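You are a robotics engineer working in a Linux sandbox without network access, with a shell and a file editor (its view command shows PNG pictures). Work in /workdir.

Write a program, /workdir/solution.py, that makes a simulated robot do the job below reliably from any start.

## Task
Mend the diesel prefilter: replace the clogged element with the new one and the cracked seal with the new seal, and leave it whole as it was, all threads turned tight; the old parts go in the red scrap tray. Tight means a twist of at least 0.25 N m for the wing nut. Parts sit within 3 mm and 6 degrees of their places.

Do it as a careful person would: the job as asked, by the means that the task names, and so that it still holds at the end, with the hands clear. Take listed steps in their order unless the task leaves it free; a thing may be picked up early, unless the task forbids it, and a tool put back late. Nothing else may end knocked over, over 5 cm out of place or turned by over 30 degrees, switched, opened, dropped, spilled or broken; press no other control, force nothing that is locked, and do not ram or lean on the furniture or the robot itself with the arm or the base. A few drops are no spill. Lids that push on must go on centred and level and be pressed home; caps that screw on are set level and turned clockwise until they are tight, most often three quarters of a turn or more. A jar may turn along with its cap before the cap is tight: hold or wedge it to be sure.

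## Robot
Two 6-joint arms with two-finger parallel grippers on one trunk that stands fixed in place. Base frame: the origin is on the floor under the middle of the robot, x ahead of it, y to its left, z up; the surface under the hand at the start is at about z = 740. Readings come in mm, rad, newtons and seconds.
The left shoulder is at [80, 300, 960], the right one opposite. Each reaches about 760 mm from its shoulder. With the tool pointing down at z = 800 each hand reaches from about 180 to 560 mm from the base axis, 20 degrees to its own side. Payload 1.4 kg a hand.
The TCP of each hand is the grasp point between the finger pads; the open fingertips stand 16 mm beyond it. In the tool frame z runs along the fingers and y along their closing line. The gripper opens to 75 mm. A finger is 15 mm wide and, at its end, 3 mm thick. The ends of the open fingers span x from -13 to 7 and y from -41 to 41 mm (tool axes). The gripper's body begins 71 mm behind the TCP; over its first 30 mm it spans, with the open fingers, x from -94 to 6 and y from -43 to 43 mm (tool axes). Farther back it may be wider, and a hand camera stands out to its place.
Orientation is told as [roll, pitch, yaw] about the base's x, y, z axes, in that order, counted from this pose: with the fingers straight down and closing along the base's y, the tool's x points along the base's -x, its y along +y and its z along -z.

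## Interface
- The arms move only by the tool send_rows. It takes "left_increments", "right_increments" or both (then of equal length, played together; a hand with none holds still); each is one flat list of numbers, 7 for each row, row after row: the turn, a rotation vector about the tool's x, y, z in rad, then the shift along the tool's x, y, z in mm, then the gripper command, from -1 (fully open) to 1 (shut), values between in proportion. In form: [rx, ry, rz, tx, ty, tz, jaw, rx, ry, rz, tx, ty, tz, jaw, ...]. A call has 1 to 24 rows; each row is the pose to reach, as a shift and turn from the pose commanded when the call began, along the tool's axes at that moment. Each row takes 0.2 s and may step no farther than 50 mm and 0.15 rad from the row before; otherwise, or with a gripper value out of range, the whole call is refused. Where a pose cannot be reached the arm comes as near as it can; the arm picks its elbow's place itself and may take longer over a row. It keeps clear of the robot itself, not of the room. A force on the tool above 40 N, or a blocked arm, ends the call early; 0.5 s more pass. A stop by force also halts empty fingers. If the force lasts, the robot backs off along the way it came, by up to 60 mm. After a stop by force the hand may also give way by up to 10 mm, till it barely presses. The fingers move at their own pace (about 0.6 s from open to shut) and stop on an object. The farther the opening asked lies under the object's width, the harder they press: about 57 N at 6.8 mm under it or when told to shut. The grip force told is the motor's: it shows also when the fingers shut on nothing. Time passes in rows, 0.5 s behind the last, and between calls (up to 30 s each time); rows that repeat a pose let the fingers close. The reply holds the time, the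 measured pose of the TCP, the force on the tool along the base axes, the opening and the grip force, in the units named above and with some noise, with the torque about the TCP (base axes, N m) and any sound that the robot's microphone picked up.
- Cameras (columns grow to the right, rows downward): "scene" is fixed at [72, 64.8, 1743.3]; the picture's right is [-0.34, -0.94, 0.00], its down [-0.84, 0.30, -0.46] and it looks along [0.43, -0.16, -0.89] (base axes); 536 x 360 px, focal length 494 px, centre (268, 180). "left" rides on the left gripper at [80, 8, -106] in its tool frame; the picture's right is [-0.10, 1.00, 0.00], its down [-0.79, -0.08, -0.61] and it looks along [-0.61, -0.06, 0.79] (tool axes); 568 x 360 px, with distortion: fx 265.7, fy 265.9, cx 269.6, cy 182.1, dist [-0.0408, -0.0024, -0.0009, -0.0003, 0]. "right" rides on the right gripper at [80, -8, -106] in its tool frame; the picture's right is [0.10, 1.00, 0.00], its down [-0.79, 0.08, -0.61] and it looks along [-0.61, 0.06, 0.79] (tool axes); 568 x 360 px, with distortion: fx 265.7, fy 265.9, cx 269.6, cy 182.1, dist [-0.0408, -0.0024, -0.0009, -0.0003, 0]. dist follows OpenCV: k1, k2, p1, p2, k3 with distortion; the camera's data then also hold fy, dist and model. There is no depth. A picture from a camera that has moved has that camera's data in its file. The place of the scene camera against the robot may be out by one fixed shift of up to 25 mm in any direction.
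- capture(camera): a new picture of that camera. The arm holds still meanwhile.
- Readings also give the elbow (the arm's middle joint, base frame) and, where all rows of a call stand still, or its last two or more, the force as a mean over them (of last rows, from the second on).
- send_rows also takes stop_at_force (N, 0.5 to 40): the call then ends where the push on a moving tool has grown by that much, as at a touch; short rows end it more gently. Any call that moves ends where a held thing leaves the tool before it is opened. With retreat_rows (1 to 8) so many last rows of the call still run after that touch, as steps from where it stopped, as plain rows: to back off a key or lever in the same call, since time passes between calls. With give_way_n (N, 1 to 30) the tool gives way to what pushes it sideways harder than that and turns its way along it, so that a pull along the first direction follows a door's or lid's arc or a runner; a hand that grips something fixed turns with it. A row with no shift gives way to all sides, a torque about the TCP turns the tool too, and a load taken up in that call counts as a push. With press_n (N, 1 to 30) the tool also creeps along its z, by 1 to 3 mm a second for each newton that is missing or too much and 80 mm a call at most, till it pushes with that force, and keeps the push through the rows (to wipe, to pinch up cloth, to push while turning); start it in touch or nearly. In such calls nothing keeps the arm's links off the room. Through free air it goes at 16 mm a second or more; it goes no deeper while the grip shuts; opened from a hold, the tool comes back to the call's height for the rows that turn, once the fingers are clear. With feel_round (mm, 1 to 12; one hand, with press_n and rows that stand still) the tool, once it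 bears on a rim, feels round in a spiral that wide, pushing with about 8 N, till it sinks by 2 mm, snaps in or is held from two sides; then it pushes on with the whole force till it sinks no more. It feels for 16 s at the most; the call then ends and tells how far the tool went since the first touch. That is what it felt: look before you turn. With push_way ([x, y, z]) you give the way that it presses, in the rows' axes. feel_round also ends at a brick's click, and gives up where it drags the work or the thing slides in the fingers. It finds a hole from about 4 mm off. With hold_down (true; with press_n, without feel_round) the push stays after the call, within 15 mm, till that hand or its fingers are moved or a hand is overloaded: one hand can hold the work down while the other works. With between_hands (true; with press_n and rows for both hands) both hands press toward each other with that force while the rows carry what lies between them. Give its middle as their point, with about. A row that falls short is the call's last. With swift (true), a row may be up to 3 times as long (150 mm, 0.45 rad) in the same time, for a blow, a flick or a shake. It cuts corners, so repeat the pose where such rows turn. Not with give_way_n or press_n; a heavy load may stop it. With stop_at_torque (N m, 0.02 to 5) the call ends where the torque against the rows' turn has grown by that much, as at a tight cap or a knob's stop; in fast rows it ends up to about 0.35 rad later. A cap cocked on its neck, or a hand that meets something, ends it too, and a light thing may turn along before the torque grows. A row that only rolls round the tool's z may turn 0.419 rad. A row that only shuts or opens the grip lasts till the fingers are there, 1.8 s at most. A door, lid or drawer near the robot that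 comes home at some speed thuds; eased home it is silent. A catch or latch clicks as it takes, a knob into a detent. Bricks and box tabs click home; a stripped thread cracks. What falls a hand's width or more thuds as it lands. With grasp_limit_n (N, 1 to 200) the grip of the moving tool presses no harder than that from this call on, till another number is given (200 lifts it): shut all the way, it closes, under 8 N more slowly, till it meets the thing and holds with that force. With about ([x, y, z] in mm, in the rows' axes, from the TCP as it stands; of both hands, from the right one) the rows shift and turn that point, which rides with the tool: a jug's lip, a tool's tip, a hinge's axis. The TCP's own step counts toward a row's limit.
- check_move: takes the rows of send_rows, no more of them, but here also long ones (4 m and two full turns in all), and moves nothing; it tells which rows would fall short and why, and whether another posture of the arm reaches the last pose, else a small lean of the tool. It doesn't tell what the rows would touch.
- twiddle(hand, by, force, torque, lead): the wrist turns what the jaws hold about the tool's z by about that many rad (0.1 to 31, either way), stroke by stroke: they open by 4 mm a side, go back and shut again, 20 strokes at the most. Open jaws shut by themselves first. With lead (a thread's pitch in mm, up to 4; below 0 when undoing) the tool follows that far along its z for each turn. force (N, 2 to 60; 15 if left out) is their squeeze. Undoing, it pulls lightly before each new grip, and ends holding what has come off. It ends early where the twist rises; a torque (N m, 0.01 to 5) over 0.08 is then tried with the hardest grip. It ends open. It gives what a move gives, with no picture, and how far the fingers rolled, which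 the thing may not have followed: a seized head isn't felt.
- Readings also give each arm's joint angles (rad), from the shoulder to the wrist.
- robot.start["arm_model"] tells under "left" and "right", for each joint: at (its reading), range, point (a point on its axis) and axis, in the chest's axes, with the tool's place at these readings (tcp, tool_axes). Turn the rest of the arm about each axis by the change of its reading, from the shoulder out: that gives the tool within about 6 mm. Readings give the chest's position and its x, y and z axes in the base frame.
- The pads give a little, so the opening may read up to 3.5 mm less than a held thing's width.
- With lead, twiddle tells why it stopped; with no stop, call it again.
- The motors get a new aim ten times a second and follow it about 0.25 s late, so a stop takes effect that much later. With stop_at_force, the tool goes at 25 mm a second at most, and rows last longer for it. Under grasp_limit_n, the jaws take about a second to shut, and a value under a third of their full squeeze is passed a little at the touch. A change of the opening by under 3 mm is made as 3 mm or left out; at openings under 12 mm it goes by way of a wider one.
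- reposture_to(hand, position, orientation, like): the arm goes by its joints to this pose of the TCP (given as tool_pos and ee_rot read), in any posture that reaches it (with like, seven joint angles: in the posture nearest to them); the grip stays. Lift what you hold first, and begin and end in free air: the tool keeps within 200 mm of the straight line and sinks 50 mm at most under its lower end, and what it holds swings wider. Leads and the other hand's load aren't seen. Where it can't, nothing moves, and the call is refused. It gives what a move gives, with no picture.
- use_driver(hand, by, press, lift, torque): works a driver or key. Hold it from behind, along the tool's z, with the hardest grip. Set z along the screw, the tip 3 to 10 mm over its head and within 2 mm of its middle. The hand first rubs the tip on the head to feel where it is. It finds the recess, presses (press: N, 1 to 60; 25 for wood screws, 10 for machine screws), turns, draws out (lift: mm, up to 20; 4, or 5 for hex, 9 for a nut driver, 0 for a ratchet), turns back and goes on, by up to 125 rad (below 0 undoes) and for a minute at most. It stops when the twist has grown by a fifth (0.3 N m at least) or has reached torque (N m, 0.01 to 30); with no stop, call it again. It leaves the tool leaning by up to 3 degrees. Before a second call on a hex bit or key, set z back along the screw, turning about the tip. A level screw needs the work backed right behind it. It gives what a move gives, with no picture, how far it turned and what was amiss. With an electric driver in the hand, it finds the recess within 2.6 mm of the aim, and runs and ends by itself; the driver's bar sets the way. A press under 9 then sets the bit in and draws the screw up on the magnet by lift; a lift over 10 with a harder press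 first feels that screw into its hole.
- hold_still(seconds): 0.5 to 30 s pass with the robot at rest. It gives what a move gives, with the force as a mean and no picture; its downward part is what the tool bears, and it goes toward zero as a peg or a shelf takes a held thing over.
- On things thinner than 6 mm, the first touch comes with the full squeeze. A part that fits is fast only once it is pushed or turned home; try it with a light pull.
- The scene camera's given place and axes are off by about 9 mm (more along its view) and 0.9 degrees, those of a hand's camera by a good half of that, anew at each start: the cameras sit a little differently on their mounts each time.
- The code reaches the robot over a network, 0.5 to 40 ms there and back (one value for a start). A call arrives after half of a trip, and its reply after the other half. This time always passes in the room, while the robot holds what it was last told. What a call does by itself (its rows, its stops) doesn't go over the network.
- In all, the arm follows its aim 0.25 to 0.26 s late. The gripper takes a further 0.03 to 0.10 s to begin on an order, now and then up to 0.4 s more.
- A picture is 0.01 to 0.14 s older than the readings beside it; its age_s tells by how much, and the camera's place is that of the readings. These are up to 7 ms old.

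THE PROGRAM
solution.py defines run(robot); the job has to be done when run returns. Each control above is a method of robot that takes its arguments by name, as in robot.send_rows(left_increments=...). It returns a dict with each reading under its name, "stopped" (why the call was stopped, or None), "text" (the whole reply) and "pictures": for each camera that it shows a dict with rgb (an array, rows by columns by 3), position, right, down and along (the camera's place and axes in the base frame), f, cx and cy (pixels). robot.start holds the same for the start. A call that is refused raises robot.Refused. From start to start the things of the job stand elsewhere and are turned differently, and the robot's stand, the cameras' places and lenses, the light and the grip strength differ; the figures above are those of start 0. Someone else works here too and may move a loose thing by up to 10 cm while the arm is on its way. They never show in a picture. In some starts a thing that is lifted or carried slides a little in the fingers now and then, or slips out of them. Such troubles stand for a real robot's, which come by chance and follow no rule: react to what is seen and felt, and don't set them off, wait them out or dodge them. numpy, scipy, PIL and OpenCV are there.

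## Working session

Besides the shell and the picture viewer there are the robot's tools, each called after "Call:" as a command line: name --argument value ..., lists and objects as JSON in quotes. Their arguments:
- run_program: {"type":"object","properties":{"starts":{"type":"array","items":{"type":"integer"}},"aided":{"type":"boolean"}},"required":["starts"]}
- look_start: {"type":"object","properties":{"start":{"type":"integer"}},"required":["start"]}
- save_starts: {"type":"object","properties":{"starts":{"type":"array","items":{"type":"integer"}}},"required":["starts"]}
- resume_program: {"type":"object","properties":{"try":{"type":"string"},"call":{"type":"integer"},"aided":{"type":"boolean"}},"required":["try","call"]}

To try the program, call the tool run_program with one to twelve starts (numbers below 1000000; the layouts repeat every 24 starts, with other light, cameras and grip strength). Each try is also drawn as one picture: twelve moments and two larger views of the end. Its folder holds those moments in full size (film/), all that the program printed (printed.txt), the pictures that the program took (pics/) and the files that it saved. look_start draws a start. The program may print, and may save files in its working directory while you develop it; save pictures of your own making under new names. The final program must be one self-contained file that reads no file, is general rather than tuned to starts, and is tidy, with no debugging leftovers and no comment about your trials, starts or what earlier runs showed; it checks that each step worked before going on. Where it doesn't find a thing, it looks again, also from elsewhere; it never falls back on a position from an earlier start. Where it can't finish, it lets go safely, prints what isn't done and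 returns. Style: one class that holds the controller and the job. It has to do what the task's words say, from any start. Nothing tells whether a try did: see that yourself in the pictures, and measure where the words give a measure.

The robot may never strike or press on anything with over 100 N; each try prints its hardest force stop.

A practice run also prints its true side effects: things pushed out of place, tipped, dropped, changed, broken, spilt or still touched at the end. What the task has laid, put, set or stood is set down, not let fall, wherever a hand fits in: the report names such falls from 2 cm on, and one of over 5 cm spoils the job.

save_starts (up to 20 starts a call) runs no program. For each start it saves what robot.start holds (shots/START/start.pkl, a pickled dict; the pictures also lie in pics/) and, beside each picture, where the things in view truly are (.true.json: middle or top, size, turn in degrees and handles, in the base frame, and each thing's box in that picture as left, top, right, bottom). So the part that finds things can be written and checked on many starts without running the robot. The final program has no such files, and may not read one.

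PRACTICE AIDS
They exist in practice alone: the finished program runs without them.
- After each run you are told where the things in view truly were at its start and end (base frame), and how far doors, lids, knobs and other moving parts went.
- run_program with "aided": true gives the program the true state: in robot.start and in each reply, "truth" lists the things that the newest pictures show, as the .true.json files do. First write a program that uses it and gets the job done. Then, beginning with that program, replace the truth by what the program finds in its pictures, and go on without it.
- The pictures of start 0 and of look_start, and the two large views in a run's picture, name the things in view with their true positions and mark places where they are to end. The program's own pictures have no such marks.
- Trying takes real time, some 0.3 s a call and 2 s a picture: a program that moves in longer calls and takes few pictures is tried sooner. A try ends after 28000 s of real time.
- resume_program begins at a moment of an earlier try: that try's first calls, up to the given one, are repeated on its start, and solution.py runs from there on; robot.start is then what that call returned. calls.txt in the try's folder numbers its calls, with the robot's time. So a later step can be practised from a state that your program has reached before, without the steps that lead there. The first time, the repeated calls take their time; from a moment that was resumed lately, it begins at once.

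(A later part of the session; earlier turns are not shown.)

View /tmp/m0.png

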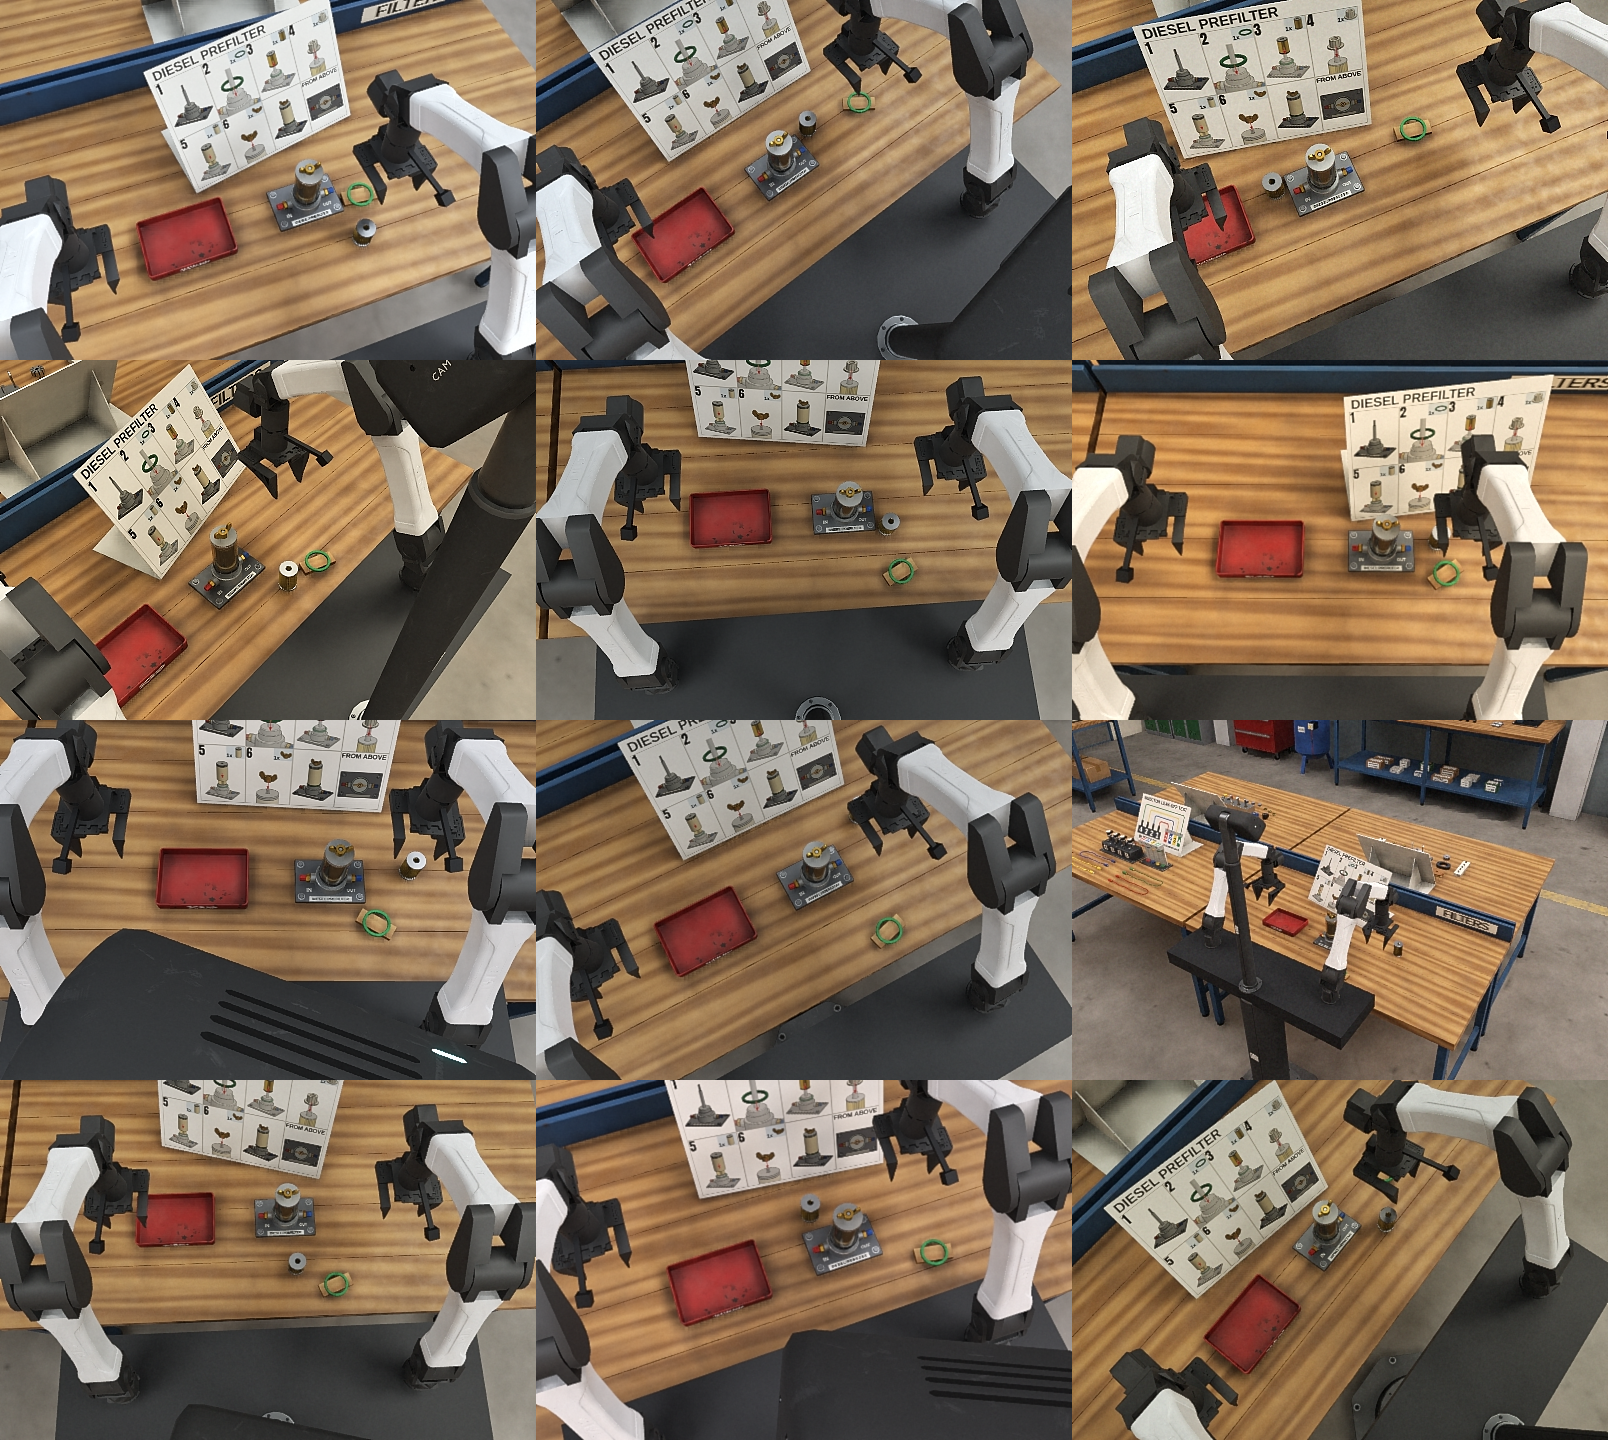

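View /tmp/m1.png

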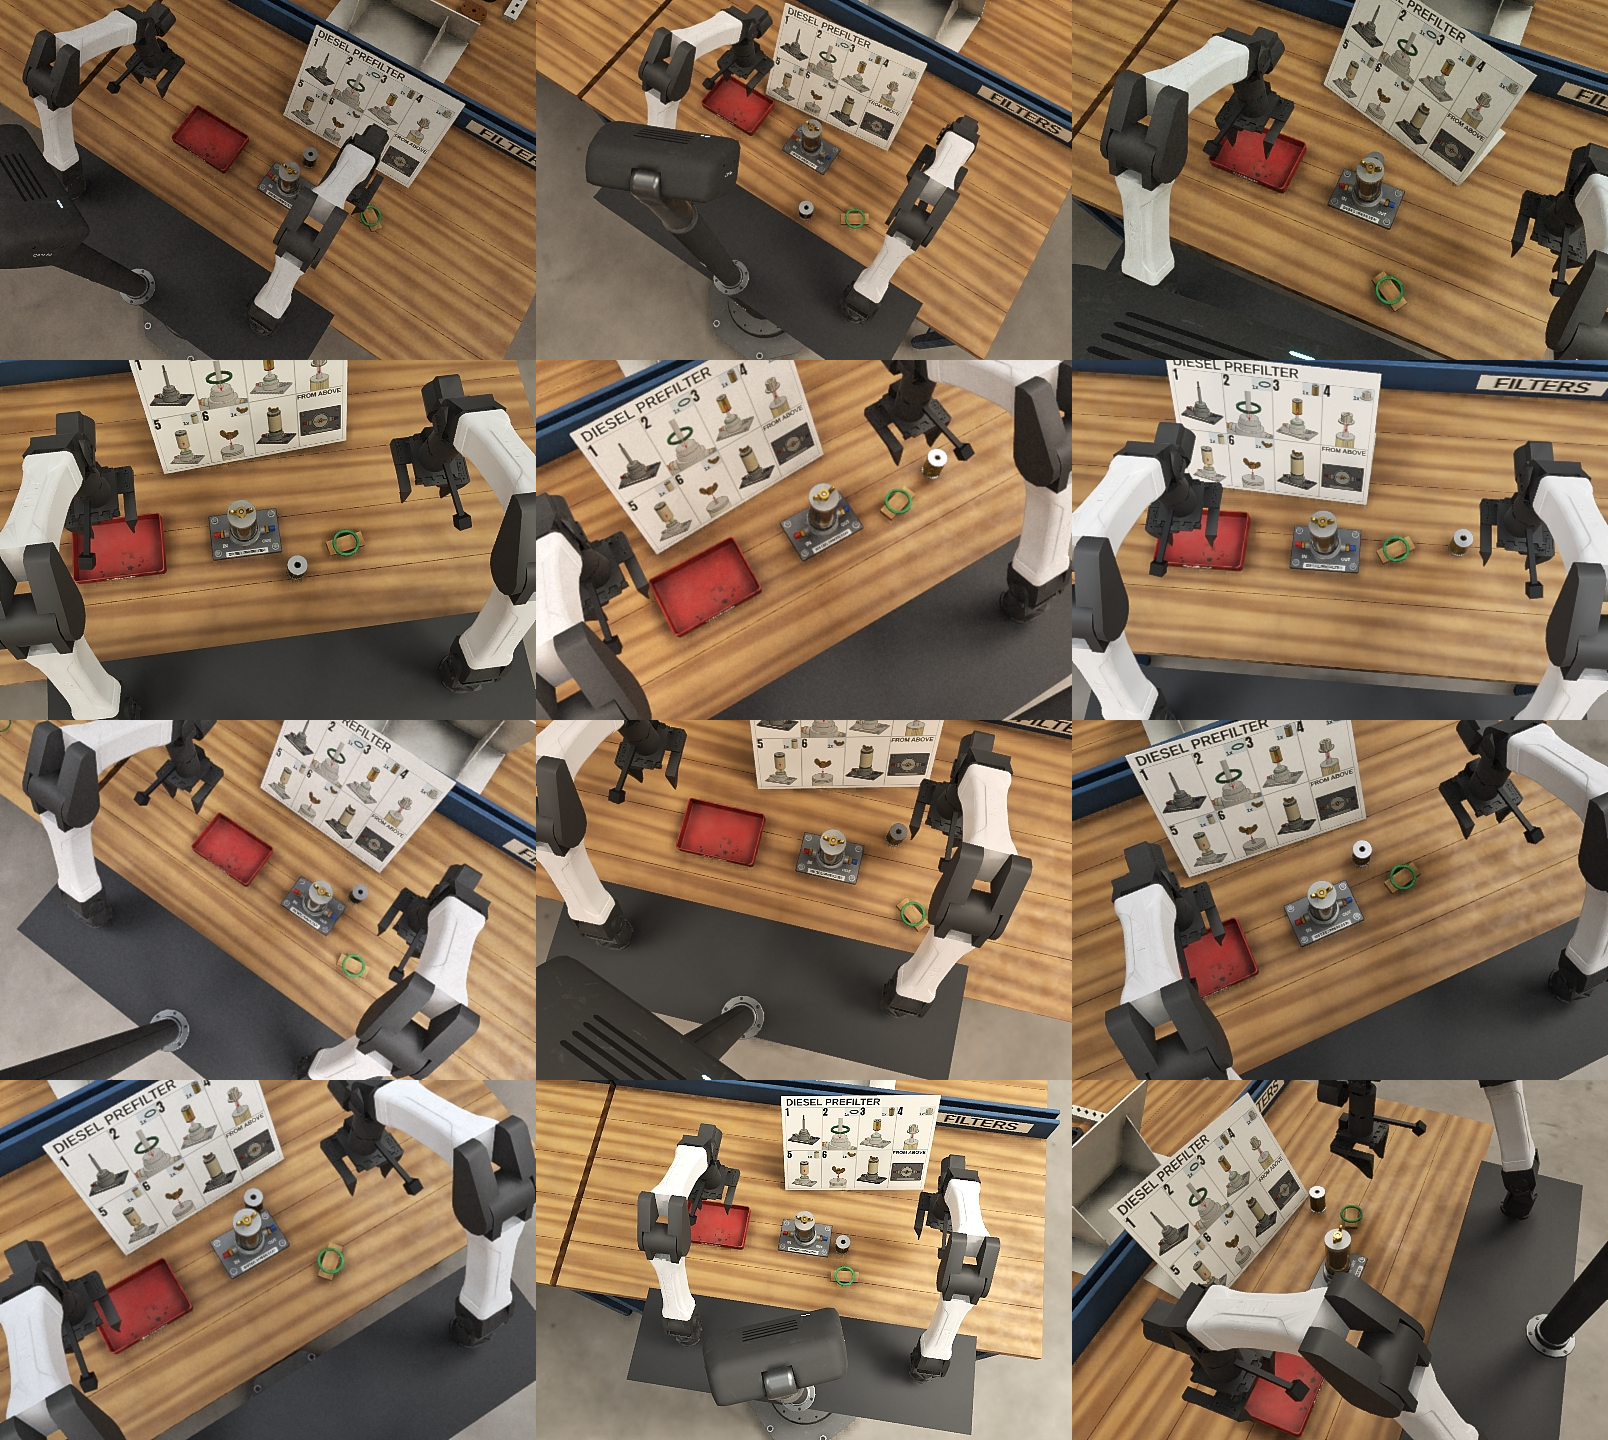

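```bash
mkdir -p /workdir/dev; cd /workdir/dev; cat > lib0.py <<'EOF'
import numpy as np, pickle, time
from scipy.spatial.transform import Rotation as Rot
R0=np.diag([-1.,1.,-1.])
def ori(r,p,y): return Rot.from_euler('xyz',[r,p,y]).as_matrix()@R0
class B:
    def __init__(s,robot):
        s.r=robot; s.last=robot.start; s.jaw={'left':-1,'right':-1}; s.log=[('start',{},robot.start)]
    def call(s,name,**k):
        o=getattr(s.r,name)(**k); s.log.append((name,k,o))
        if 'right_tool_pos' in o: s.last=o
        return o
    def pose(s,h):
        return np.array(s.last[h+'_tool_pos'],float),ori(*s.last[h+'_ee_rot'])
    def rows(s,h,dp,dR,step=40,rstep=.12,hold=0):
        p,R=s.pose(h)
        t=R.T@dp; rv=R.T@Rot.from_matrix(dR).as_rotvec()
        n=int(max(1,np.ceil(np.linalg.norm(t)/step),np.ceil(np.linalg.norm(rv)/rstep)))
        rows=[]
        for i in list(range(1,n+1))+[n]*hold: rows+=list(rv*i/n)+list(t*i/n)+[s.jaw[h]]
        return [float(x) for x in rows]
    def by(s,h,dp,dR=np.eye(3),step=40,rstep=.12,hold=0,**k):
        return s.call('send_rows',**{h+'_increments':s.rows(h,np.array(dp,float),dR,step,rstep,hold)},**k)
    def to(s,h,P,RR=None,**k):
        p,R=s.pose(h)
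        return s.by(h,np.array(P)-p,np.eye(3) if RR is None else RR@R.T,**k)
    def show(s,h,tag=''):
        l=s.last
        print(tag,l['clock'],l[h+'_tool_pos'],l[h+'_ee_rot'],'F',l[h+'_force'],'T',l[h+'_wrist_torque'],'open',l[h+'_opening'],l[h+'_finger_force'],'q',l[h+'_joint angles'],l['stopped'])
    def save(s):
        pickle.dump(s.log,open('log.pkl','wb'))
EOF
cat > e1.py <<'EOF'
def run(robot):
    b=B(robot); h='right'
    print(dir(robot)); print(robot.start.get('truth'))
    o=b.to(h,[400,-300,1000],ori(0,0,0)); print(o['text']); print(o.keys(), o['pictures'].keys())
    o=b.call('capture',camera=h); print(o['text']); print(o.keys())
    o=b.to(h,[520,-130,1000],ori(0,-.35,0.1)); b.show(h)
    b.call('capture',camera=h)
    o=b.to(h,[600,-60,960],ori(0,-.35,0.15)); b.show(h)
    b.call('capture',camera=h)
    o=b.to(h,[630,-220,960],ori(0,-.35,0.15)); b.show(h)
    b.call('capture',camera=h)
    o=b.to(h,[500,-150,980],ori(0,0,0)); b.show(h)
    b.call('capture',camera=h)
    o=b.to(h,[500,-150,940],ori(0,0,0)); b.show(h)
    b.call('capture',camera=h)
    o=b.to(h,[500,-150,940],ori(0,0,0)); b.show(h)
    o=b.to(h,[500,-150,940],ori(0,0,0)); b.show(h)
    b.call('capture',camera=h)
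    b.call('capture',camera='scene')
    o=b.to(h,[380,-150,940],ori(0,-.6,0)); b.show(h)
    o=b.to(h,[420,-150,860],ori(0,-.6,0)); b.show(h)
    b.call('capture',camera=h)
    o=b.to(h,[420,-150,830],ori(0,-.9,0)); b.show(h)
    b.call('capture',camera=h)
    o=b.call('check_move',right_increments=[0,0,0,-500,0,0,-1]); print(o)
    b.save()
EOF
cat lib0.py e1.py > ../solution.py
```

```text
(no output)
```

Call:
run_program --starts '[0]' --aided true

```text
start 0: the program ran to its end; ended at 11 s after 22 calls; force stops 0; side effects: none; picture: runs/003_start0/film.png
truly, at the start (base frame, mm): new seal middle [472.0, -271.0, 755.0], turned -96.0 degrees; new element middle [381.0, -235.0, 770.0], turned 101.0 degrees; filter bowl middle [500.0, -150.0, 842.0], turned -90.0 degrees; wing nut middle [500.0, -150.0, 899.0], turned -90.0 degrees; clogged element middle [500.0, -150.0, 833.0], turned -90.0 degrees; cracked seal middle [500.0, -150.0, 793.0], turned -90.0 degrees; scrap top [500.0, 120.0, 744.0], turned -90.0 degrees; seal rest middle [472.0, -271.0, 746.0], turned -96.0 degrees; red scrap tray middle [500.0, 120.0, 755.0], turned -90.0 degrees; leaflet middle [735.0, -116.0, 873.0], turned -79.0 degrees
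truly, at the end (base frame, mm): new seal middle [472.0, -271.0, 755.0], turned -96.0 degrees; new element middle [381.0, -235.0, 770.0], turned 101.0 degrees; element collar middle [500.0, -150.0, 872.0], turned -90.0 degrees; filter bowl middle [500.0, -150.0, 842.0], turned -90.0 degrees; wing nut middle [500.0, -150.0, 899.0], turned -90.0 degrees; clogged element middle [500.0, -150.0, 833.0], turned -90.0 degrees; cracked seal middle [500.0, -150.0, 793.0], turned -90.0 degrees; scrap top [500.0, 120.0, 744.0], turned -90.0 degrees; seal rest middle [472.0, -271.0, 746.0], turned -96.0 degrees; red scrap tray middle [500.0, 120.0, 755.0], turned -90.0 degrees; leaflet middle [735.0, -116.0, 873.0], turned -79.0 degrees
 0.0, 0.0] T [0.11, -0.37, -0.02] open 74.9 0.2 q [0.332, 0.942, 0.0, 0.468, 1.447, 1.63, 0.253] None
 8.7 [360.9, -156.4, 952.7] [-0.023, -0.523, 0.011] F [6.0, 3.1, 1.7] T [0.03, 0.01, 0.09] open 74.9 0.0 q [0.52, -0.026, 0.0, 1.991, 0.719, 1.838, 0.454] None
 9.8 [420.5, -150.3, 862.9] [0.007, -0.614, -0.007] F [-2.0, 0.3, 2.4] T [-0.06, 0.12, -0.05] open 74.9 0.0 q [0.461, 0.23, 0.0, 2.126, 0.222, 1.827, 0.391] None
 10.9 [421.0, -150.8, 829.0] [0.001, -0.899, -0.007] F [0.3, 0.0, 4.3] T [0.01, 0.13, -0.03] open 74.9 0.1 q [0.525, 0.26, 0.0, 2.454, -0.396, 1.977, 0.351] None
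{'stopped': None, 'text': "right hand would fall short: row 1 (row 1: the arm can't take that pose from this posture; short by 168.0 mm and 0.0 rad; no clear posture reaches the last pose from here)", 'right hand would fall short': "row 1 (row 1: the arm can't take that pose from this posture; short by 168.0 mm and 0.0 rad; no clear posture reaches the last pose from here)", 'truth': [{'name': 'new seal', 'centre': [472.0, -271.0, 755.0], 'size': [58.0, 58.0, 6.0], 'yaw': -96.0, 'tilt': 0, 'foot_top_z': [752.0, 758.0]}, {'name': 'new element', 'centre': [381.0, -235.0, 770.0], 'size': [41.0, 41.0, 60.0], 'yaw': 101.0, 'tilt': 0, 'foot_top_z': [740.0, 800.0]}, {'name': 'element collar', 'centre': [500.0, -150.0, 872.0], 'size': [34.0, 34.0, 19.0], 'yaw': -90.0, 'tilt': 0, 'foot_top_z': [863.0, 882.0]}, {'name': 'filter bowl', 'centre': [500.0, -150.0, 842.0], 'size': [56.0, 56.0, 92.0], 'yaw': -90.0, 'tilt': 0, 'foot_top_z': [796.0, 888.0]}, {'name': 'wing nut', 'centre': [500.0, -150.0, 899.0], 'size': [46.0, 19.0, 23.0], 'yaw': -90.0, 'tilt': 0, 'foot_top_z': [888.0, 911.0]}, {'name': 'clogged element', 'centre': [500.0, -150.0, 833.0], 'size': [41.0, 41.0, 60.0], 'yaw': -90.0, 'tilt': 0, 'foot_top_z': [803.0, 863.0]}, {'name': 'cracked seal', 'centre': [500.0, -150.0, 793.0], 'size': [58.0, 58.0, 6.0], 'yaw': -90.0, 'tilt': 0, 'foot_top_z': [790.0, 796.0]}, {'name': 'scrap', 'top': [500.0, 120.0, 744.0], 'size': [184.0, 124.0], 'yaw': -90.0}, {'name': 'seal rest', 'centre': [472.0, -271.0, 746.0], 'size': [80.0, 32.0, 12.0], 'yaw': -96.0, 'tilt': 0, 'foot_top_z': [740.0, 752.0]}, {'name': 'red scrap tray', 'centre': [500.0, 120.0, 755.0], 'size': [190.0, 130.0, 30.0], 'yaw': -90.0, 'tilt': 0, 'foot_top_z': [740.0, 770.0]}, {'name': 'leaflet', 'centre': [735.0, -116.0,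 873.0], 'size': [420.0, 193.0, 265.0], 'yaw': -79.0, 'tilt': 0, 'foot_top_z': [740.0, 1005.0]}], 'pictures': {}}
```

```bash
cd /workdir/runs/003_start0; ls -R . | head -80; cut -c1-400 printed.txt; cat calls.txt | cut -c1-200
```

```text
.:
calls.txt
film
film.png
log.pkl
pics
printed.txt
solution.py

./film:
00_0s.png
01_0s.png
02_5s.png
03_5s.png
04_5s.png
05_5s.png
06_7s.png
07_7s.png
08_7s.png
09_7s.png
10_11s.png
11_11s.png

./pics:
000_left.json
000_left.png
000_right.json
000_right.png
000_scene.json
000_scene.png
002_right.json
002_right.png
004_right.json
004_right.png
006_right.json
006_right.png
008_right.json
008_right.png
011_right.json
011_right.png
013_right.json
013_right.png
016_right.json
016_right.png
017_scene.json
017_scene.png
020_right.json
020_right.png
022_right.json
022_right.png
['Refused', '__class__', '__copy__', '__deepcopy__', '__delattr__', '__dict__', '__dir__', '__doc__', '__eq__', '__firstlineno__', '__format__', '__ge__', '__getattr__', '__getattribute__', '__getstate__', '__gt__', '__hash__', '__init__', '__init_subclass__', '__le__', '__lt__', '__module__', '__ne__', '__new__', '__reduce__', '__reduce_ex__', '__repr__', '__setattr__', '__sizeof__', '__static_at
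[{'name': 'new seal', 'centre': [472.0, -271.0, 755.0], 'size': [58.0, 58.0, 6.0], 'yaw': -96.0, 'tilt': 0, 'foot_top_z': [752.0, 758.0]}, {'name': 'new element', 'centre': [381.0, -235.0, 770.0], 'size': [41.0, 41.0, 60.0], 'yaw': 101.0, 'tilt': 0, 'foot_top_z': [740.0, 800.0]}, {'name': 'filter bowl', 'centre': [500.0, -150.0, 842.0], 'size': [56.0, 56.0, 92.0], 'yaw': -90.0, 'tilt': 0, 'foot_to
clock: 1.1
left_tool_pos: [398.3, 301.7, 883.8]
left_ee_rot: [0.007, -0.002, 0.0]
left_force: [-0.4, -0.8, 0.6]
left_wrist_torque: [0.03, 0.02, 0.0]
left_opening: 74.9
left_finger_force: 0.0
left_joint angles: [-0.002, 0.471, 0.0, 1.627, 1.042, 1.578, -0.002]
left_elbow: [200.1, 300.0, 1194.9]
right_tool_pos: [400.6, -299.7, 1001.0]
right_ee_rot: [0.0, -0.009, 0.004]
right_force: [-8.2, 0.4, -5.3]
right_wrist_torque: [0.04, -0.14, 0.06]
right_opening: 74.9
right_finger_force: 0.1
right_joint angles: [0.002, 0.447, 0.0, 1.19, 1.496, 1.571, -0.002]
right_elbow: [194.0, -300.0, 1198.1]
right joints allow a turn about the tool's z of: [2.094, -2.094]
chest position: [-0.0, -0.1, 960.0]
chest axes: [[1.0, 0.0, -0.0001], [0.0, 1.0, 0.0], [0.0001, 0.0, 1.0]]
dict_keys(['stopped', 'text', 'clock', 'left_tool_pos', 'left_ee_rot', 'left_force', 'left_wrist_torque', 'left_opening', 'left_finger_force', 'left_joint angles', 'left_elbow', 'right_tool_pos', 'right_ee_rot', 'right_force', 'right_wrist_torque', 'right_opening', 'right_finger_force', 'right_joint angles', 'right_elbow', "right joints allow a turn about the tool's z of", 'chest position', 'chest
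taken
dict_keys(['stopped', 'text', 'taken', 'truth', 'pictures'])
 3.0 [534.2, -126.5, 1001.7] [0.021, -0.4, 0.089] F [-7.3, -3.8, -3.9] T [0.08, -0.49, 0.04] open 74.9 0.1 q [0.356, 0.929, 0.0, 0.379, 1.443, 1.655, 0.248] None
 3.7 [542.6, -121.7, 1000.8] [0.028, -0.429, 0.087] F [-1.5, -1.0, -1.4] T [0.19, -0.45, 0.01] open 74.9 0.1 q [0.36, 0.97, 0.0, 0.304, 1.445, 1.656, 0.248] None
 4.4 [544.2, -130.0, 995.1] [0.018, -0.413, 0.098] F [-1.0, 0.0, -1.1] T [0.13, -0.37, -0.03] open 74.9 0.0 q [0.346, 0.974, 0.0, 0.321, 1.442, 1.653, 0.227] None
 5.1 [541.5, -131.3, 992.8] [0.014, -0.398, 0.096] F [-2.6, -1.0, -2.3] T [0.13, -0.41, 0.04] open 74.9 0.0 q [0.344, 0.967, 0.0, 0.342, 1.442, 1.653, 0.23] None
 5.9 [539.3, -132.9, 985.8] [0.025, -0.372, 0.079] F [3.4, 2.0, -0.4] T [0.13, -0.5, 0.04] open 74.9 0.0 q [0.337, 0.967, 0.0, 0.365, 1.443, 1.641, 0.243] None
 6.6 [531.5, -136.6, 975.4] [0.023, -0.319, 0.07] F [-7.0, -1.4, -4.6] T [0.12, -0.57, 0.01] open 74.9 0.1 q [0.332, 0.956, 0.0, 0.424, 1.447, 1.63, 0.248] None
 7.3 [525.5, -138.5, 970.9] [0.016, -0.291, 0.068] F [1.7, 0.0, 0.0] T [0.11, -0.37, -0.02] open 74.9 0.2 q [0.332, 0.942, 0.0, 0.468, 1.447, 1.63, 0.253] None
 8.7 [360.9, -156.4, 952.7] [-0.023, -0.523, 0.011] F [6.0, 3.1, 1.7] T [0.03, 0.01, 0.09] open 74.9 0.0 q [0.52, -0.026, 0.0, 1.991, 0.719, 1.838, 0.454] None
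 9.8 [420.5, -150.3, 862.9] [0.007, -0.614, -0.007] F [-2.0, 0.3, 2.4] T [-0.06, 0.12, -0.05] open 74.9 0.0 q [0.461, 0.23, 0.0, 2.126, 0.222, 1.827, 0.391] None
 10.9 [421.0, -150.8, 829.0] [0.001, -0.899, -0.007] F [0.3, 0.0, 4.3] T [0.01, 0.13, -0.03] open 74.9 0.1 q [0.525, 0.26, 0.0, 2.454, -0.396, 1.977, 0.351] None
{'stopped': None, 'text': "right hand would fall short: row 1 (row 1: the arm can't take that pose from this posture; short by 168.0 mm and 0.0 rad; no clear posture reaches the last pose from here)", 'right hand would fall short': "row 1 (row 1: the arm can't take that pose from this posture; short by 168.0 mm and 0.0 rad; no clear posture reaches the last pose from here)", 'truth': [{'name': 'ne
1 1.1 s send_rows
2 1.1 s capture
3 3.0 s send_rows
4 3.0 s capture
5 3.7 s send_rows
6 3.7 s capture
7 4.4 s send_rows
8 4.4 s capture
9 5.1 s send_rows
10 5.1 s capture
11 5.9 s send_rows
12 5.9 s capture
13 6.6 s send_rows
14 7.3 s send_rows
15 7.3 s capture
16 7.3 s capture
17 8.7 s send_rows
18 9.8 s send_rows
19 9.8 s capture
20 10.9 s send_rows
21 10.9 s capture
22 10.9 s check_move
```

View /workdir/runs/003_start0/film.png

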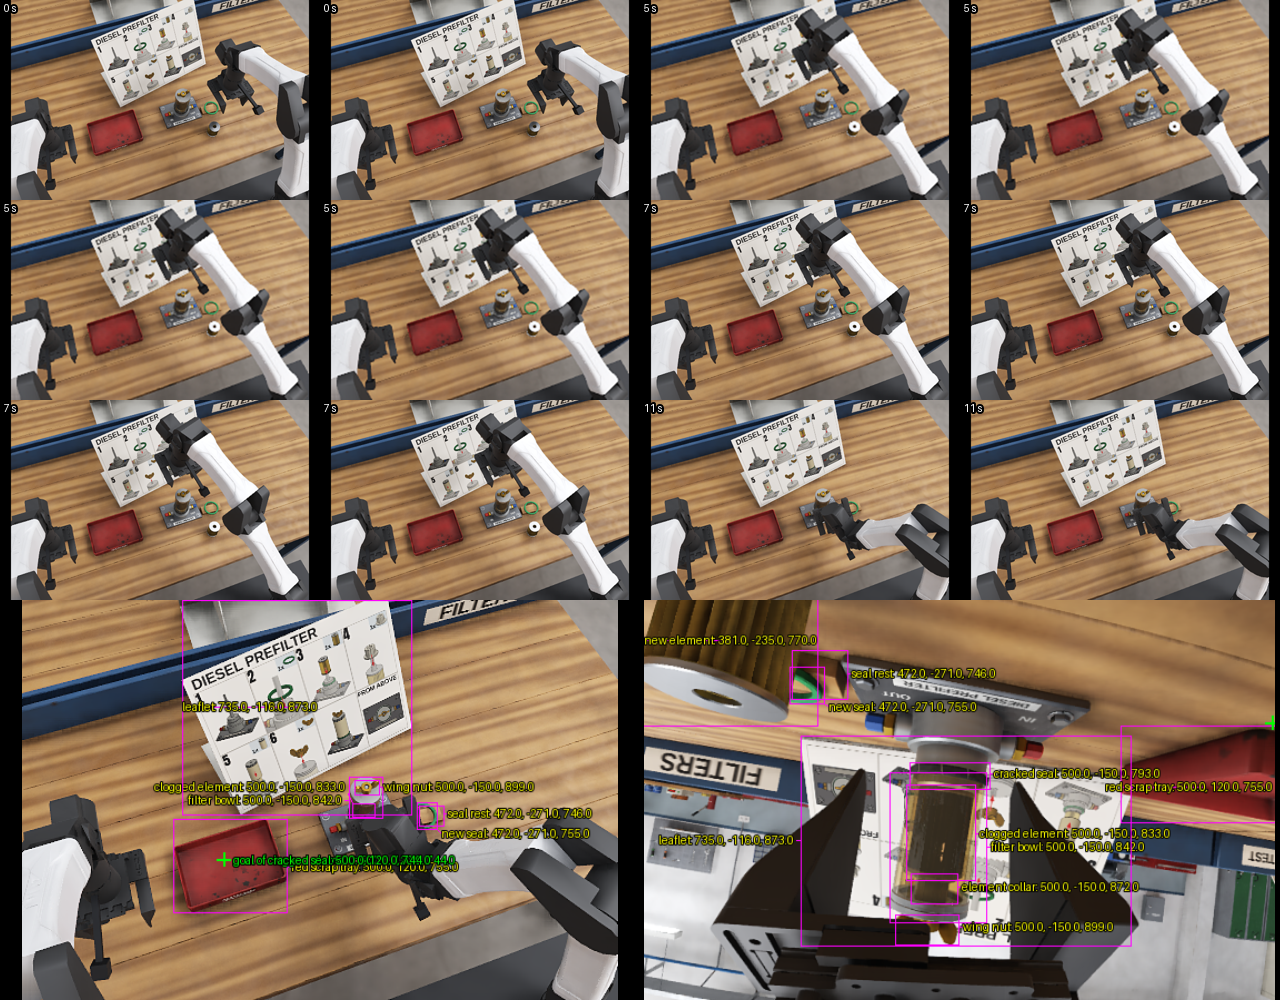

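```bash
cd /workdir/runs/003_start0/pics; cat > /workdir/dev/mont.py <<'EOF'
import sys
from PIL import Image, ImageDraw
def mont(files,out,cols=3,scale=1.0,rot=True,crop=None):
    ims=[]
    for f in files:
        im=Image.open(f).convert('RGB') if isinstance(f,str) else Image.fromarray(f)
        if crop: im=im.crop(crop)
        if rot and not (isinstance(f,str) and 'scene' in f): im=im.rotate(180)
        im=im.resize((int(im.width*scale),int(im.height*scale)),Image.BICUBIC)
        if isinstance(f,str):
            d=ImageDraw.Draw(im); t='/'.join(f.split('/')[-3:]); d.rectangle((0,0,6*len(t)+4,12),fill='black'); d.text((2,0),t,fill='yellow')
        ims.append(im)
    w=max(i.width for i in ims);h=max(i.height for i in ims)
    cols=min(cols,len(ims))
    W=Image.new('RGB',(w*cols,h*((len(ims)+cols-1)//cols)))
    for i,im in enumerate(ims): W.paste(im,((i%cols)*w,(i//cols)*h))
    W.save(out)
if __name__=='__main__':
    import argparse
    a=argparse.ArgumentParser(); a.add_argument('f',nargs='+'); a.add_argument('-c',type=int,default=3); a.add_argument('-s',type=float,default=1); a.add_argument('-o',default='/tmp/m.png'); a.add_argument('-r',action='store_true'); a.add_argument('--crop')
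    a=a.parse_args(); mont(a.f,a.o,a.c,a.s,a.r,tuple(map(int,a.crop.split(','))) if a.crop else None)
EOF
python3 /workdir/dev/mont.py -r -c 2 -s 1.7 002_right.png 004_right.png 020_right.png 022_right.png
```

```text
(no output)
```

View /tmp/m.png

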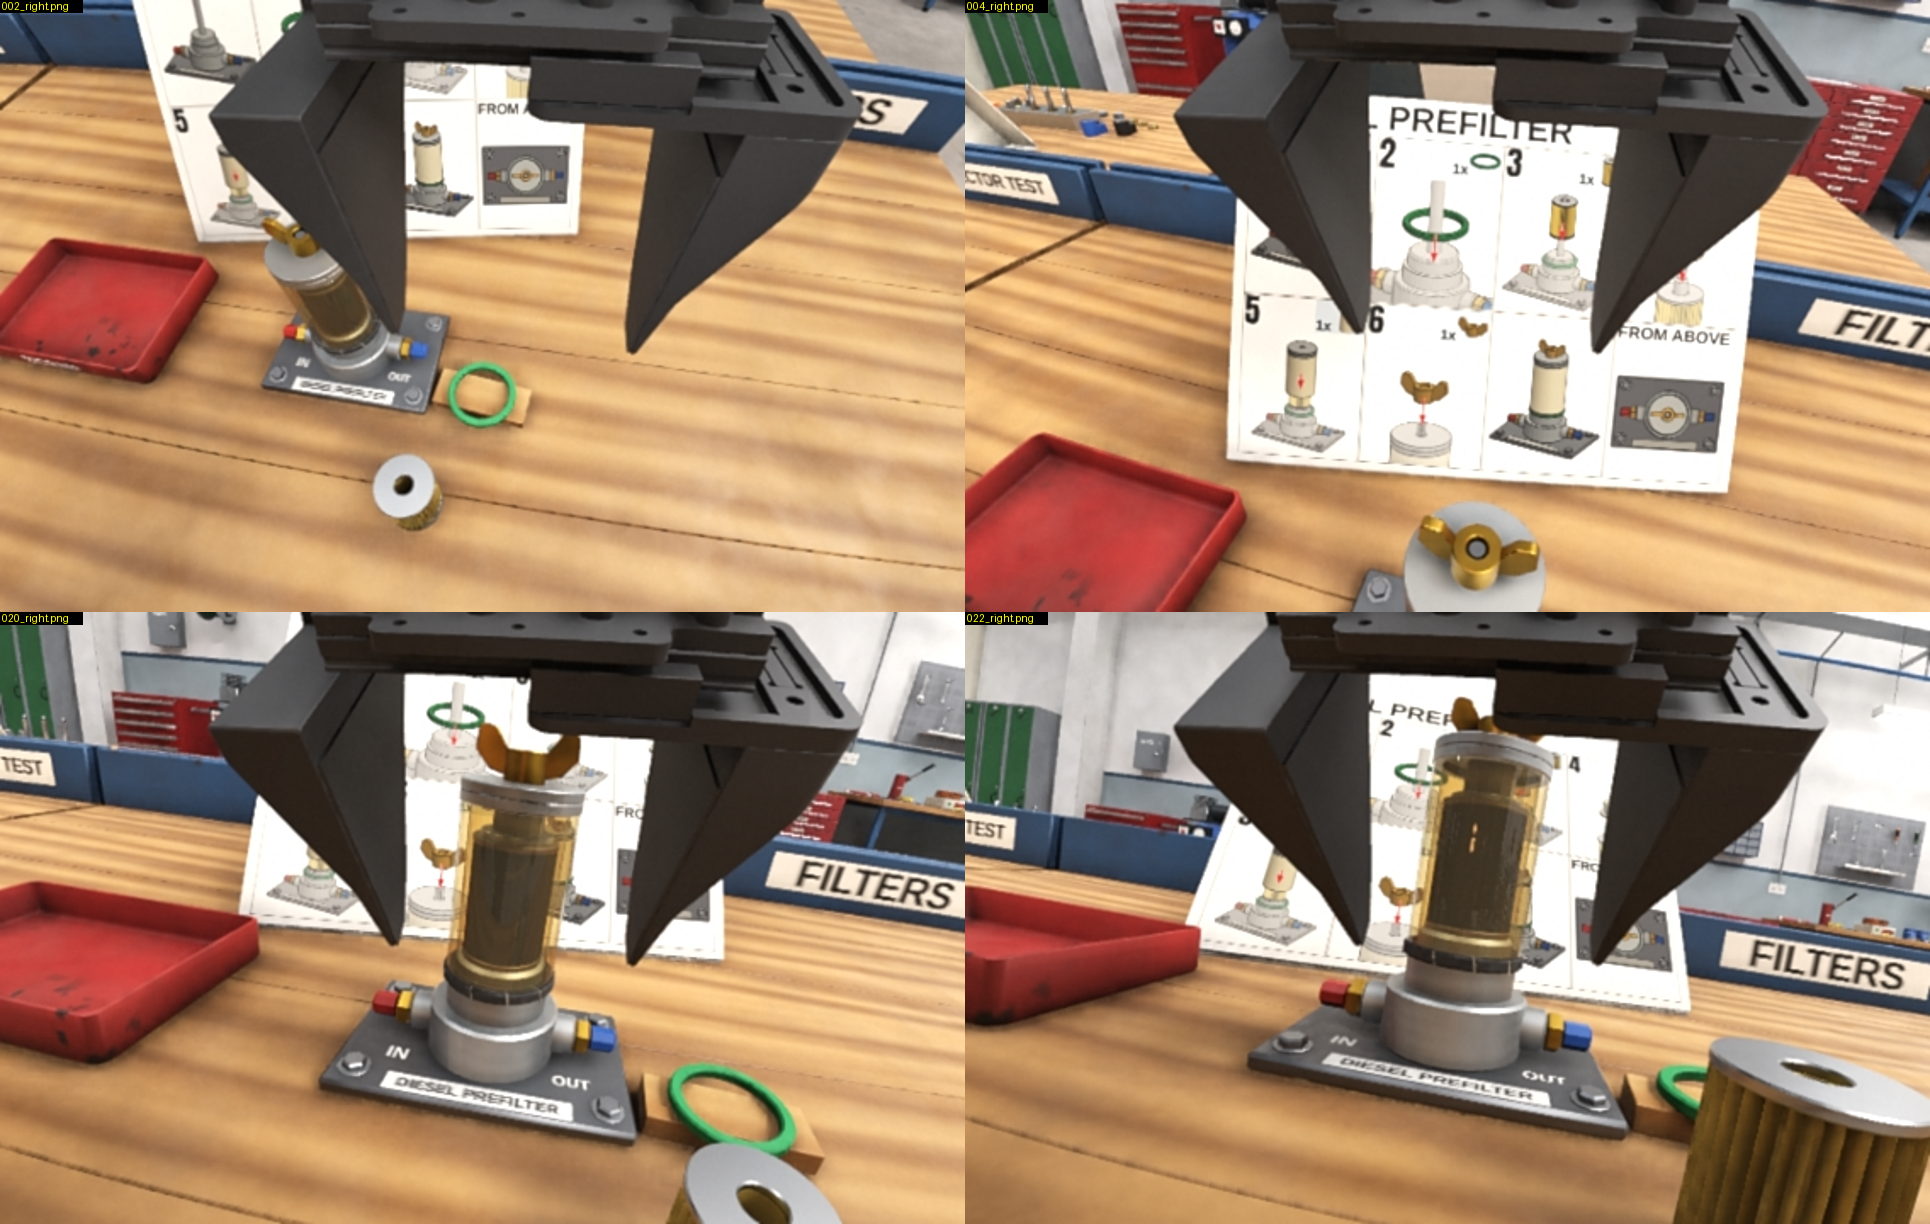

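```bash
cd /workdir/dev; cat > kin.py <<'EOF'
import numpy as np
from scipy.spatial.transform import Rotation as Rot
R0=np.diag([-1.,1.,-1.])
def ori(r,p,y): return Rot.from_euler('xyz',[r,p,y]).as_matrix()@R0
def rot(v):
    v=np.asarray(v,float); a=np.sqrt(v@v)
    if a<1e-12: return np.eye(3)
    x,y,z=v/a; K=np.array([[0,-z,y],[z,0,-x],[-y,x,0]])
    return np.eye(3)+np.sin(a)*K+(1-np.cos(a))*K@K
def rv(R): return Rot.from_matrix(R).as_rotvec()
def T_(R=np.eye(3),p=(0,0,0)):
    T=np.eye(4); T[:3,:3]=R; T[:3,3]=p; return T
def inv(T): return T_(T[:3,:3].T,-T[:3,:3].T@T[:3,3])
class Kin:
    J=[0,1,3,4,5,6]
    def __init__(s,start,h):
        m=start['arm_model'][h]; c=np.array(start['chest position'])
        s.at=np.array(m['at'])[s.J]; s.rng=np.array(m['range'])[s.J]
        s.pt=np.array(m['point'])[s.J]+c; s.ax=np.array(m['axis'])[s.J]; s.ax/=np.linalg.norm(s.ax,axis=1)[:,None]
        u,_,v=np.linalg.svd(np.array(m['tool_axes']).T)
        s.T0=T_(u@v,np.array(m['tcp'])+c)
    def fk(s,q,jac=False):
        R=np.eye(3);p=np.zeros(3);A=[];P=[]
        for a,o,d in zip(s.ax,s.pt,np.asarray(q)-s.at):
            A.append(R@a);P.append(R@o+p)
            r=rot(a*d); p=p+R@(o-r@o); R=R@r
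        T=T_(R,p)@s.T0
        if not jac: return T
        A=np.array(A);P=np.array(P)
        return T,np.vstack([np.cross(A,T[:3,3]-P).T,A.T])
    def ik(s,T,q=None,margin=.1):
        q=np.array(s.at if q is None else q,float); W=np.array([1,1,1,200,200,200.])
        for i in range(60):
            F,J=s.fk(q,True)
            e=np.r_[T[:3,3]-F[:3,3],rv(T[:3,:3]@F[:3,:3].T)]*W
            if np.linalg.norm(e)<.01: break
            J=J*W[:,None]
            d=np.linalg.solve(J.T@J+25*np.eye(6),J.T@e); d*=min(1,.4/np.abs(d).max())
            q=np.clip(q+d,s.rng[:,0]+margin,s.rng[:,1]-margin)
        return q,np.linalg.norm(e)
EOF
python3 -c "
from kin import *
import pickle
np.set_printoptions(precision=3,suppress=True,linewidth=150)
L=pickle.load(open('../runs/003_start0/log.pkl','rb'))
k=Kin(L[0][2],'right')
for n,a,o in L:
    if 'right_tool_pos' in o:
        T=k.fk(np.array(o['right_joint angles'])[k.J])
        print(T[:3,3]-o['right_tool_pos'],rv(T[:3,:3]@ori(*o['right_ee_rot']).T))
print(L[2][2]['pictures']['right'].keys())
for s in range(4):
    d=pickle.load(open(f'../shots/{s}/start.pkl','rb'))
    for h in ('left','right'):
        p=d['pictures'][h]; T=T_(ori(*d[h+'_ee_rot']),d[h+'_tool_pos']); C=T_(np.c_[p['right'],p['down'],p['along']],p['position'])
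        X=inv(T)@C; print(s,h,X[:3,3],rv(X[:3,:3]),p['cx'],p['cy'],p['dist'])
for pitch in (0,.15,.3,.45,.6,.8,1.0):
  for yaw in (0,.8,1.57,1.9) if pitch==0 else (0,):
    out=[]
    for z in (760,800,850,900,920,950,1000,1050):
        ok=[r for r in range(100,760,5) if k.ik(T_(ori(0,-pitch,yaw),[60+r,-300,z]))[1]<.5]
        out.append((z,ok[0],ok[-1]) if ok else None)
    print(pitch,yaw,out)
"
```

```text
[ 0.116 -0.524 -0.048] [-0.     0.    -0.001]
[0.023 0.126 0.031] [-0.  0.  0.]
[-0.049 -0.767 -0.805] [-0.001  0.001 -0.002]
[-0.053 -0.428  0.533] [ 0.    -0.001  0.001]
[-0.244  0.305 -0.283] [-0.002  0.001  0.   ]
[ 0.278 -0.129 -0.292] [ 0.    -0.001 -0.001]
[ 0.101 -0.441  0.393] [-0.001 -0.    -0.003]
[-0.28  -0.08   0.213] [-0.    -0.     0.001]
[-0.32  -0.037 -0.11 ] [-0.     0.001  0.   ]
[ 0.425 -0.364  0.163] [ 0.001 -0.002 -0.001]
[-0.354  0.098 -0.506] [-0.     0.001  0.   ]
[-0.371 -0.35  -0.412] [-0.     0.002  0.001]
dict_keys(['position', 'right', 'down', 'along', 'f', 'cx', 'cy', 'fy', 'dist', 'model', 'age_s', 'rgb'])
0 left [  80.295    7.762 -106.109] [-0.498 -0.547  1.602] 269.6 182.1 [-0.041 -0.002 -0.001 -0.     0.   ]
0 right [  78.842   -8.928 -106.121] [-0.535 -0.484  1.415] 269.6 182.1 [-0.041 -0.002 -0.001 -0.     0.   ]
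1 left [  80.036    7.719 -106.25 ] [-0.498 -0.547  1.602] 269.6 182.1 [-0.041 -0.002 -0.001 -0.     0.   ]
1 right [  79.233   -8.686 -106.16 ] [-0.534 -0.484  1.416] 269.6 182.1 [-0.041 -0.002 -0.001 -0.     0.   ]
2 left [  80.186    8.003 -106.047] [-0.496 -0.548  1.603] 269.6 182.1 [-0.041 -0.002 -0.001 -0.     0.   ]
2 right [  79.312   -8.441 -105.785] [-0.533 -0.484  1.416] 269.6 182.1 [-0.041 -0.002 -0.001 -0.     0.   ]
3 left [  80.071    7.858 -106.059] [-0.497 -0.549  1.602] 269.6 182.1 [-0.041 -0.002 -0.001 -0.     0.   ]
3 right [  79.242   -8.618 -106.02 ] [-0.533 -0.484  1.416] 269.6 182.1 [-0.041 -0.002 -0.001 -0.     0.   ]
0 0 [(760, 100, 490), (800, 100, 485), (850, 100, 465), (900, 100, 440), (920, 100, 425), (950, 100, 395), (1000, 155, 300), None]
0 0.8 [(760, 100, 500), (800, 100, 495), (850, 100, 480), (900, 100, 450), (920, 100, 435), (950, 100, 405), (1000, 165, 310), None]
0 1.57 [(760, 115, 530), (800, 100, 525), (850, 100, 510), (900, 100, 480), (920, 100, 465), (950, 100, 435), (1000, 195, 340), None]
0 1.9 [(760, 130, 545), (800, 100, 540), (850, 100, 525), (900, 100, 495), (920, 100, 480), (950, 110, 450), (1000, 210, 355), None]
0.15 0 [(760, 115, 525), (800, 100, 520), (850, 100, 510), (900, 100, 490), (920, 100, 480), (950, 100, 455), (1000, 115, 400), None]
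0.3 0 [(760, 155, 560), (800, 125, 555), (850, 100, 545), (900, 100, 530), (920, 100, 520), (950, 100, 505), (1000, 100, 470), (1050, 160, 405)]
0.45 0 [(760, 190, 600), (800, 165, 595), (850, 100, 585), (900, 100, 570), (920, 100, 560), (950, 100, 550), (1000, 100, 520), (1050, 120, 475)]
0.6 0 [(760, 230, 635), (800, 210, 630), (850, 100, 620), (900, 100, 605), (920, 100, 600), (950, 100, 590), (1000, 100, 560), (1050, 100, 530)]
0.8 0 [(760, 275, 675), (800, 265, 675), (850, 230, 670), (900, 130, 655), (920, 120, 650), (950, 100, 640), (1000, 100, 620), (1050, 100, 590)]
1.0 0 [(760, 305, 710), (800, 310, 715), (850, 295, 710), (900, 225, 700), (920, 175, 695), (950, 160, 690), (1000, 125, 670), (1050, 100, 645)]
```

```bash
cd /workdir/dev; cat > lib1.py <<'EOF'
import pickle, time
class B:
    def __init__(s,robot):
        s.r=robot; s.last=robot.start; s.log=[('start',{},robot.start,None)]
        st=robot.start if 'arm_model' in robot.start else pickle.load(open('/workdir/shots/0/start.pkl','rb'))
        s.kin={h:Kin(st,h) for h in ('left','right')}
        s.jaw={h:(1. if s.last[h+'_finger_force']>3 else 1-2*s.last[h+'_opening']/75) for h in s.kin}
        s.cmd={h:s.pose(h) for h in s.kin}
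    def call(s,name,**k):
        o=getattr(s.r,name)(**k); s.log.append((name,k,o,{h:c.copy() for h,c in s.cmd.items()}))
        if 'right_tool_pos' in o: s.last=o
        return o
    def pose(s,h): return T_(ori(*s.last[h+'_ee_rot']),s.last[h+'_tool_pos'])
    def q(s,h): return np.array(s.last[h+'_joint angles'])[Kin.J]
    def to(s,h,T,step=35,rstep=.12,hold=0,**k):
        C=s.cmd[h]; D=inv(C)@T; t=D[:3,3]; w=rv(D[:3,:3])
        n=int(max(1,np.ceil(np.linalg.norm(t)/step),np.ceil(np.linalg.norm(w)/rstep)))
        if n+hold>24:
            s.to(h,C@T_(rot(w/2),t/2),step,rstep,0,**k); return s.to(h,T,step,rstep,hold,**k)
        rows=[]
        for i in list(range(1,n+1))+[n]*hold: rows+=list(w*i/n)+list(t*i/n)+[s.jaw[h]]
        s.cmd[h]=T.copy()
        o=s.call('send_rows',**{h+'_increments':[float(x) for x in rows]},**k)
        if o['stopped'] or 'press_n' in k or 'give_way_n' in k: s.cmd[h]=s.pose(h)
        return o
    def by(s,h,d,**k): return s.to(h,T_(p=d)@s.cmd[h],**k)
    def grip(s,h,w,**k):
        s.jaw[h]=float(np.clip(1-2*w/75,-1,1)); return s.to(h,s.cmd[h],**k)
    def cap(s,h): return s.call('capture',camera=h)
    def err(s,h,T):
        P=s.pose(h); return np.r_[P[:3,3]-T[:3,3],np.degrees(rv(P[:3,:3]@T[:3,:3].T))]
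    def show(s,h,tag=''):
        l=s.last
        extra={k:v for k,v in l.items() if not k.startswith(('left_','right_','chest','left joints','right joints')) and k not in('text','truth','pictures','clock','stopped','arm_model')}
        print(len(s.log)-1,tag,l['clock'],l[h+'_tool_pos'],'err',np.round(s.err(h,s.cmd[h]),1).tolist(),'F',l[h+'_force'],'T',l[h+'_wrist_torque'],'open',l[h+'_opening'],l[h+'_finger_force'],l['stopped'],extra)
    def save(s):
        pickle.dump(s.log,open('log.pkl','wb'))
EOF
cat > e2.py <<'EOF'
def run(robot):
    b=B(robot); rng=np.random.default_rng(1)
    F=np.array([t for t in robot.start['truth'] if t['name']=='wing nut'][0]['centre']); F[2]=780
    for h in ('right','left'):
        home=T_(p=[-50,0,70])@b.cmd[h]
        b.to(h,home)
        az0=np.arctan2(F[1]-b.kin[h].pt[0,1],F[0]-60)
        n=0
        while n<22:
            R=rot([0,0,az0])@rot([0,-rng.choice([0,rng.uniform(0,.6)]),0])@rot([0,0,rng.uniform(-1.7,1.7)])@R0
            d=rng.uniform(230,330); a=rng.uniform(.28,.4)
            p=F-R@(np.array([80,0,-106])+d*np.array([-np.sin(a),rng.uniform(-.3,.3),np.cos(a)]))
            T=T_(R,p)
            if p[2]<945 or b.kin[h].ik(T,margin=.15)[1]>.1: continue
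            D=inv(b.cmd[h])@T
            if any(b.kin[h].ik(b.cmd[h]@T_(rot(rv(D[:3,:3])*u),D[:3,3]*u),margin=.12)[1]>.1 for u in (.2,.4,.6,.8)): continue
            b.to(h,T,hold=1); b.show(h); b.cap(h); n+=1
        b.to(h,home); b.show(h)
    b.save()
EOF
cat kin.py lib1.py e2.py > ../solution.py
```

```text
(no output)
```

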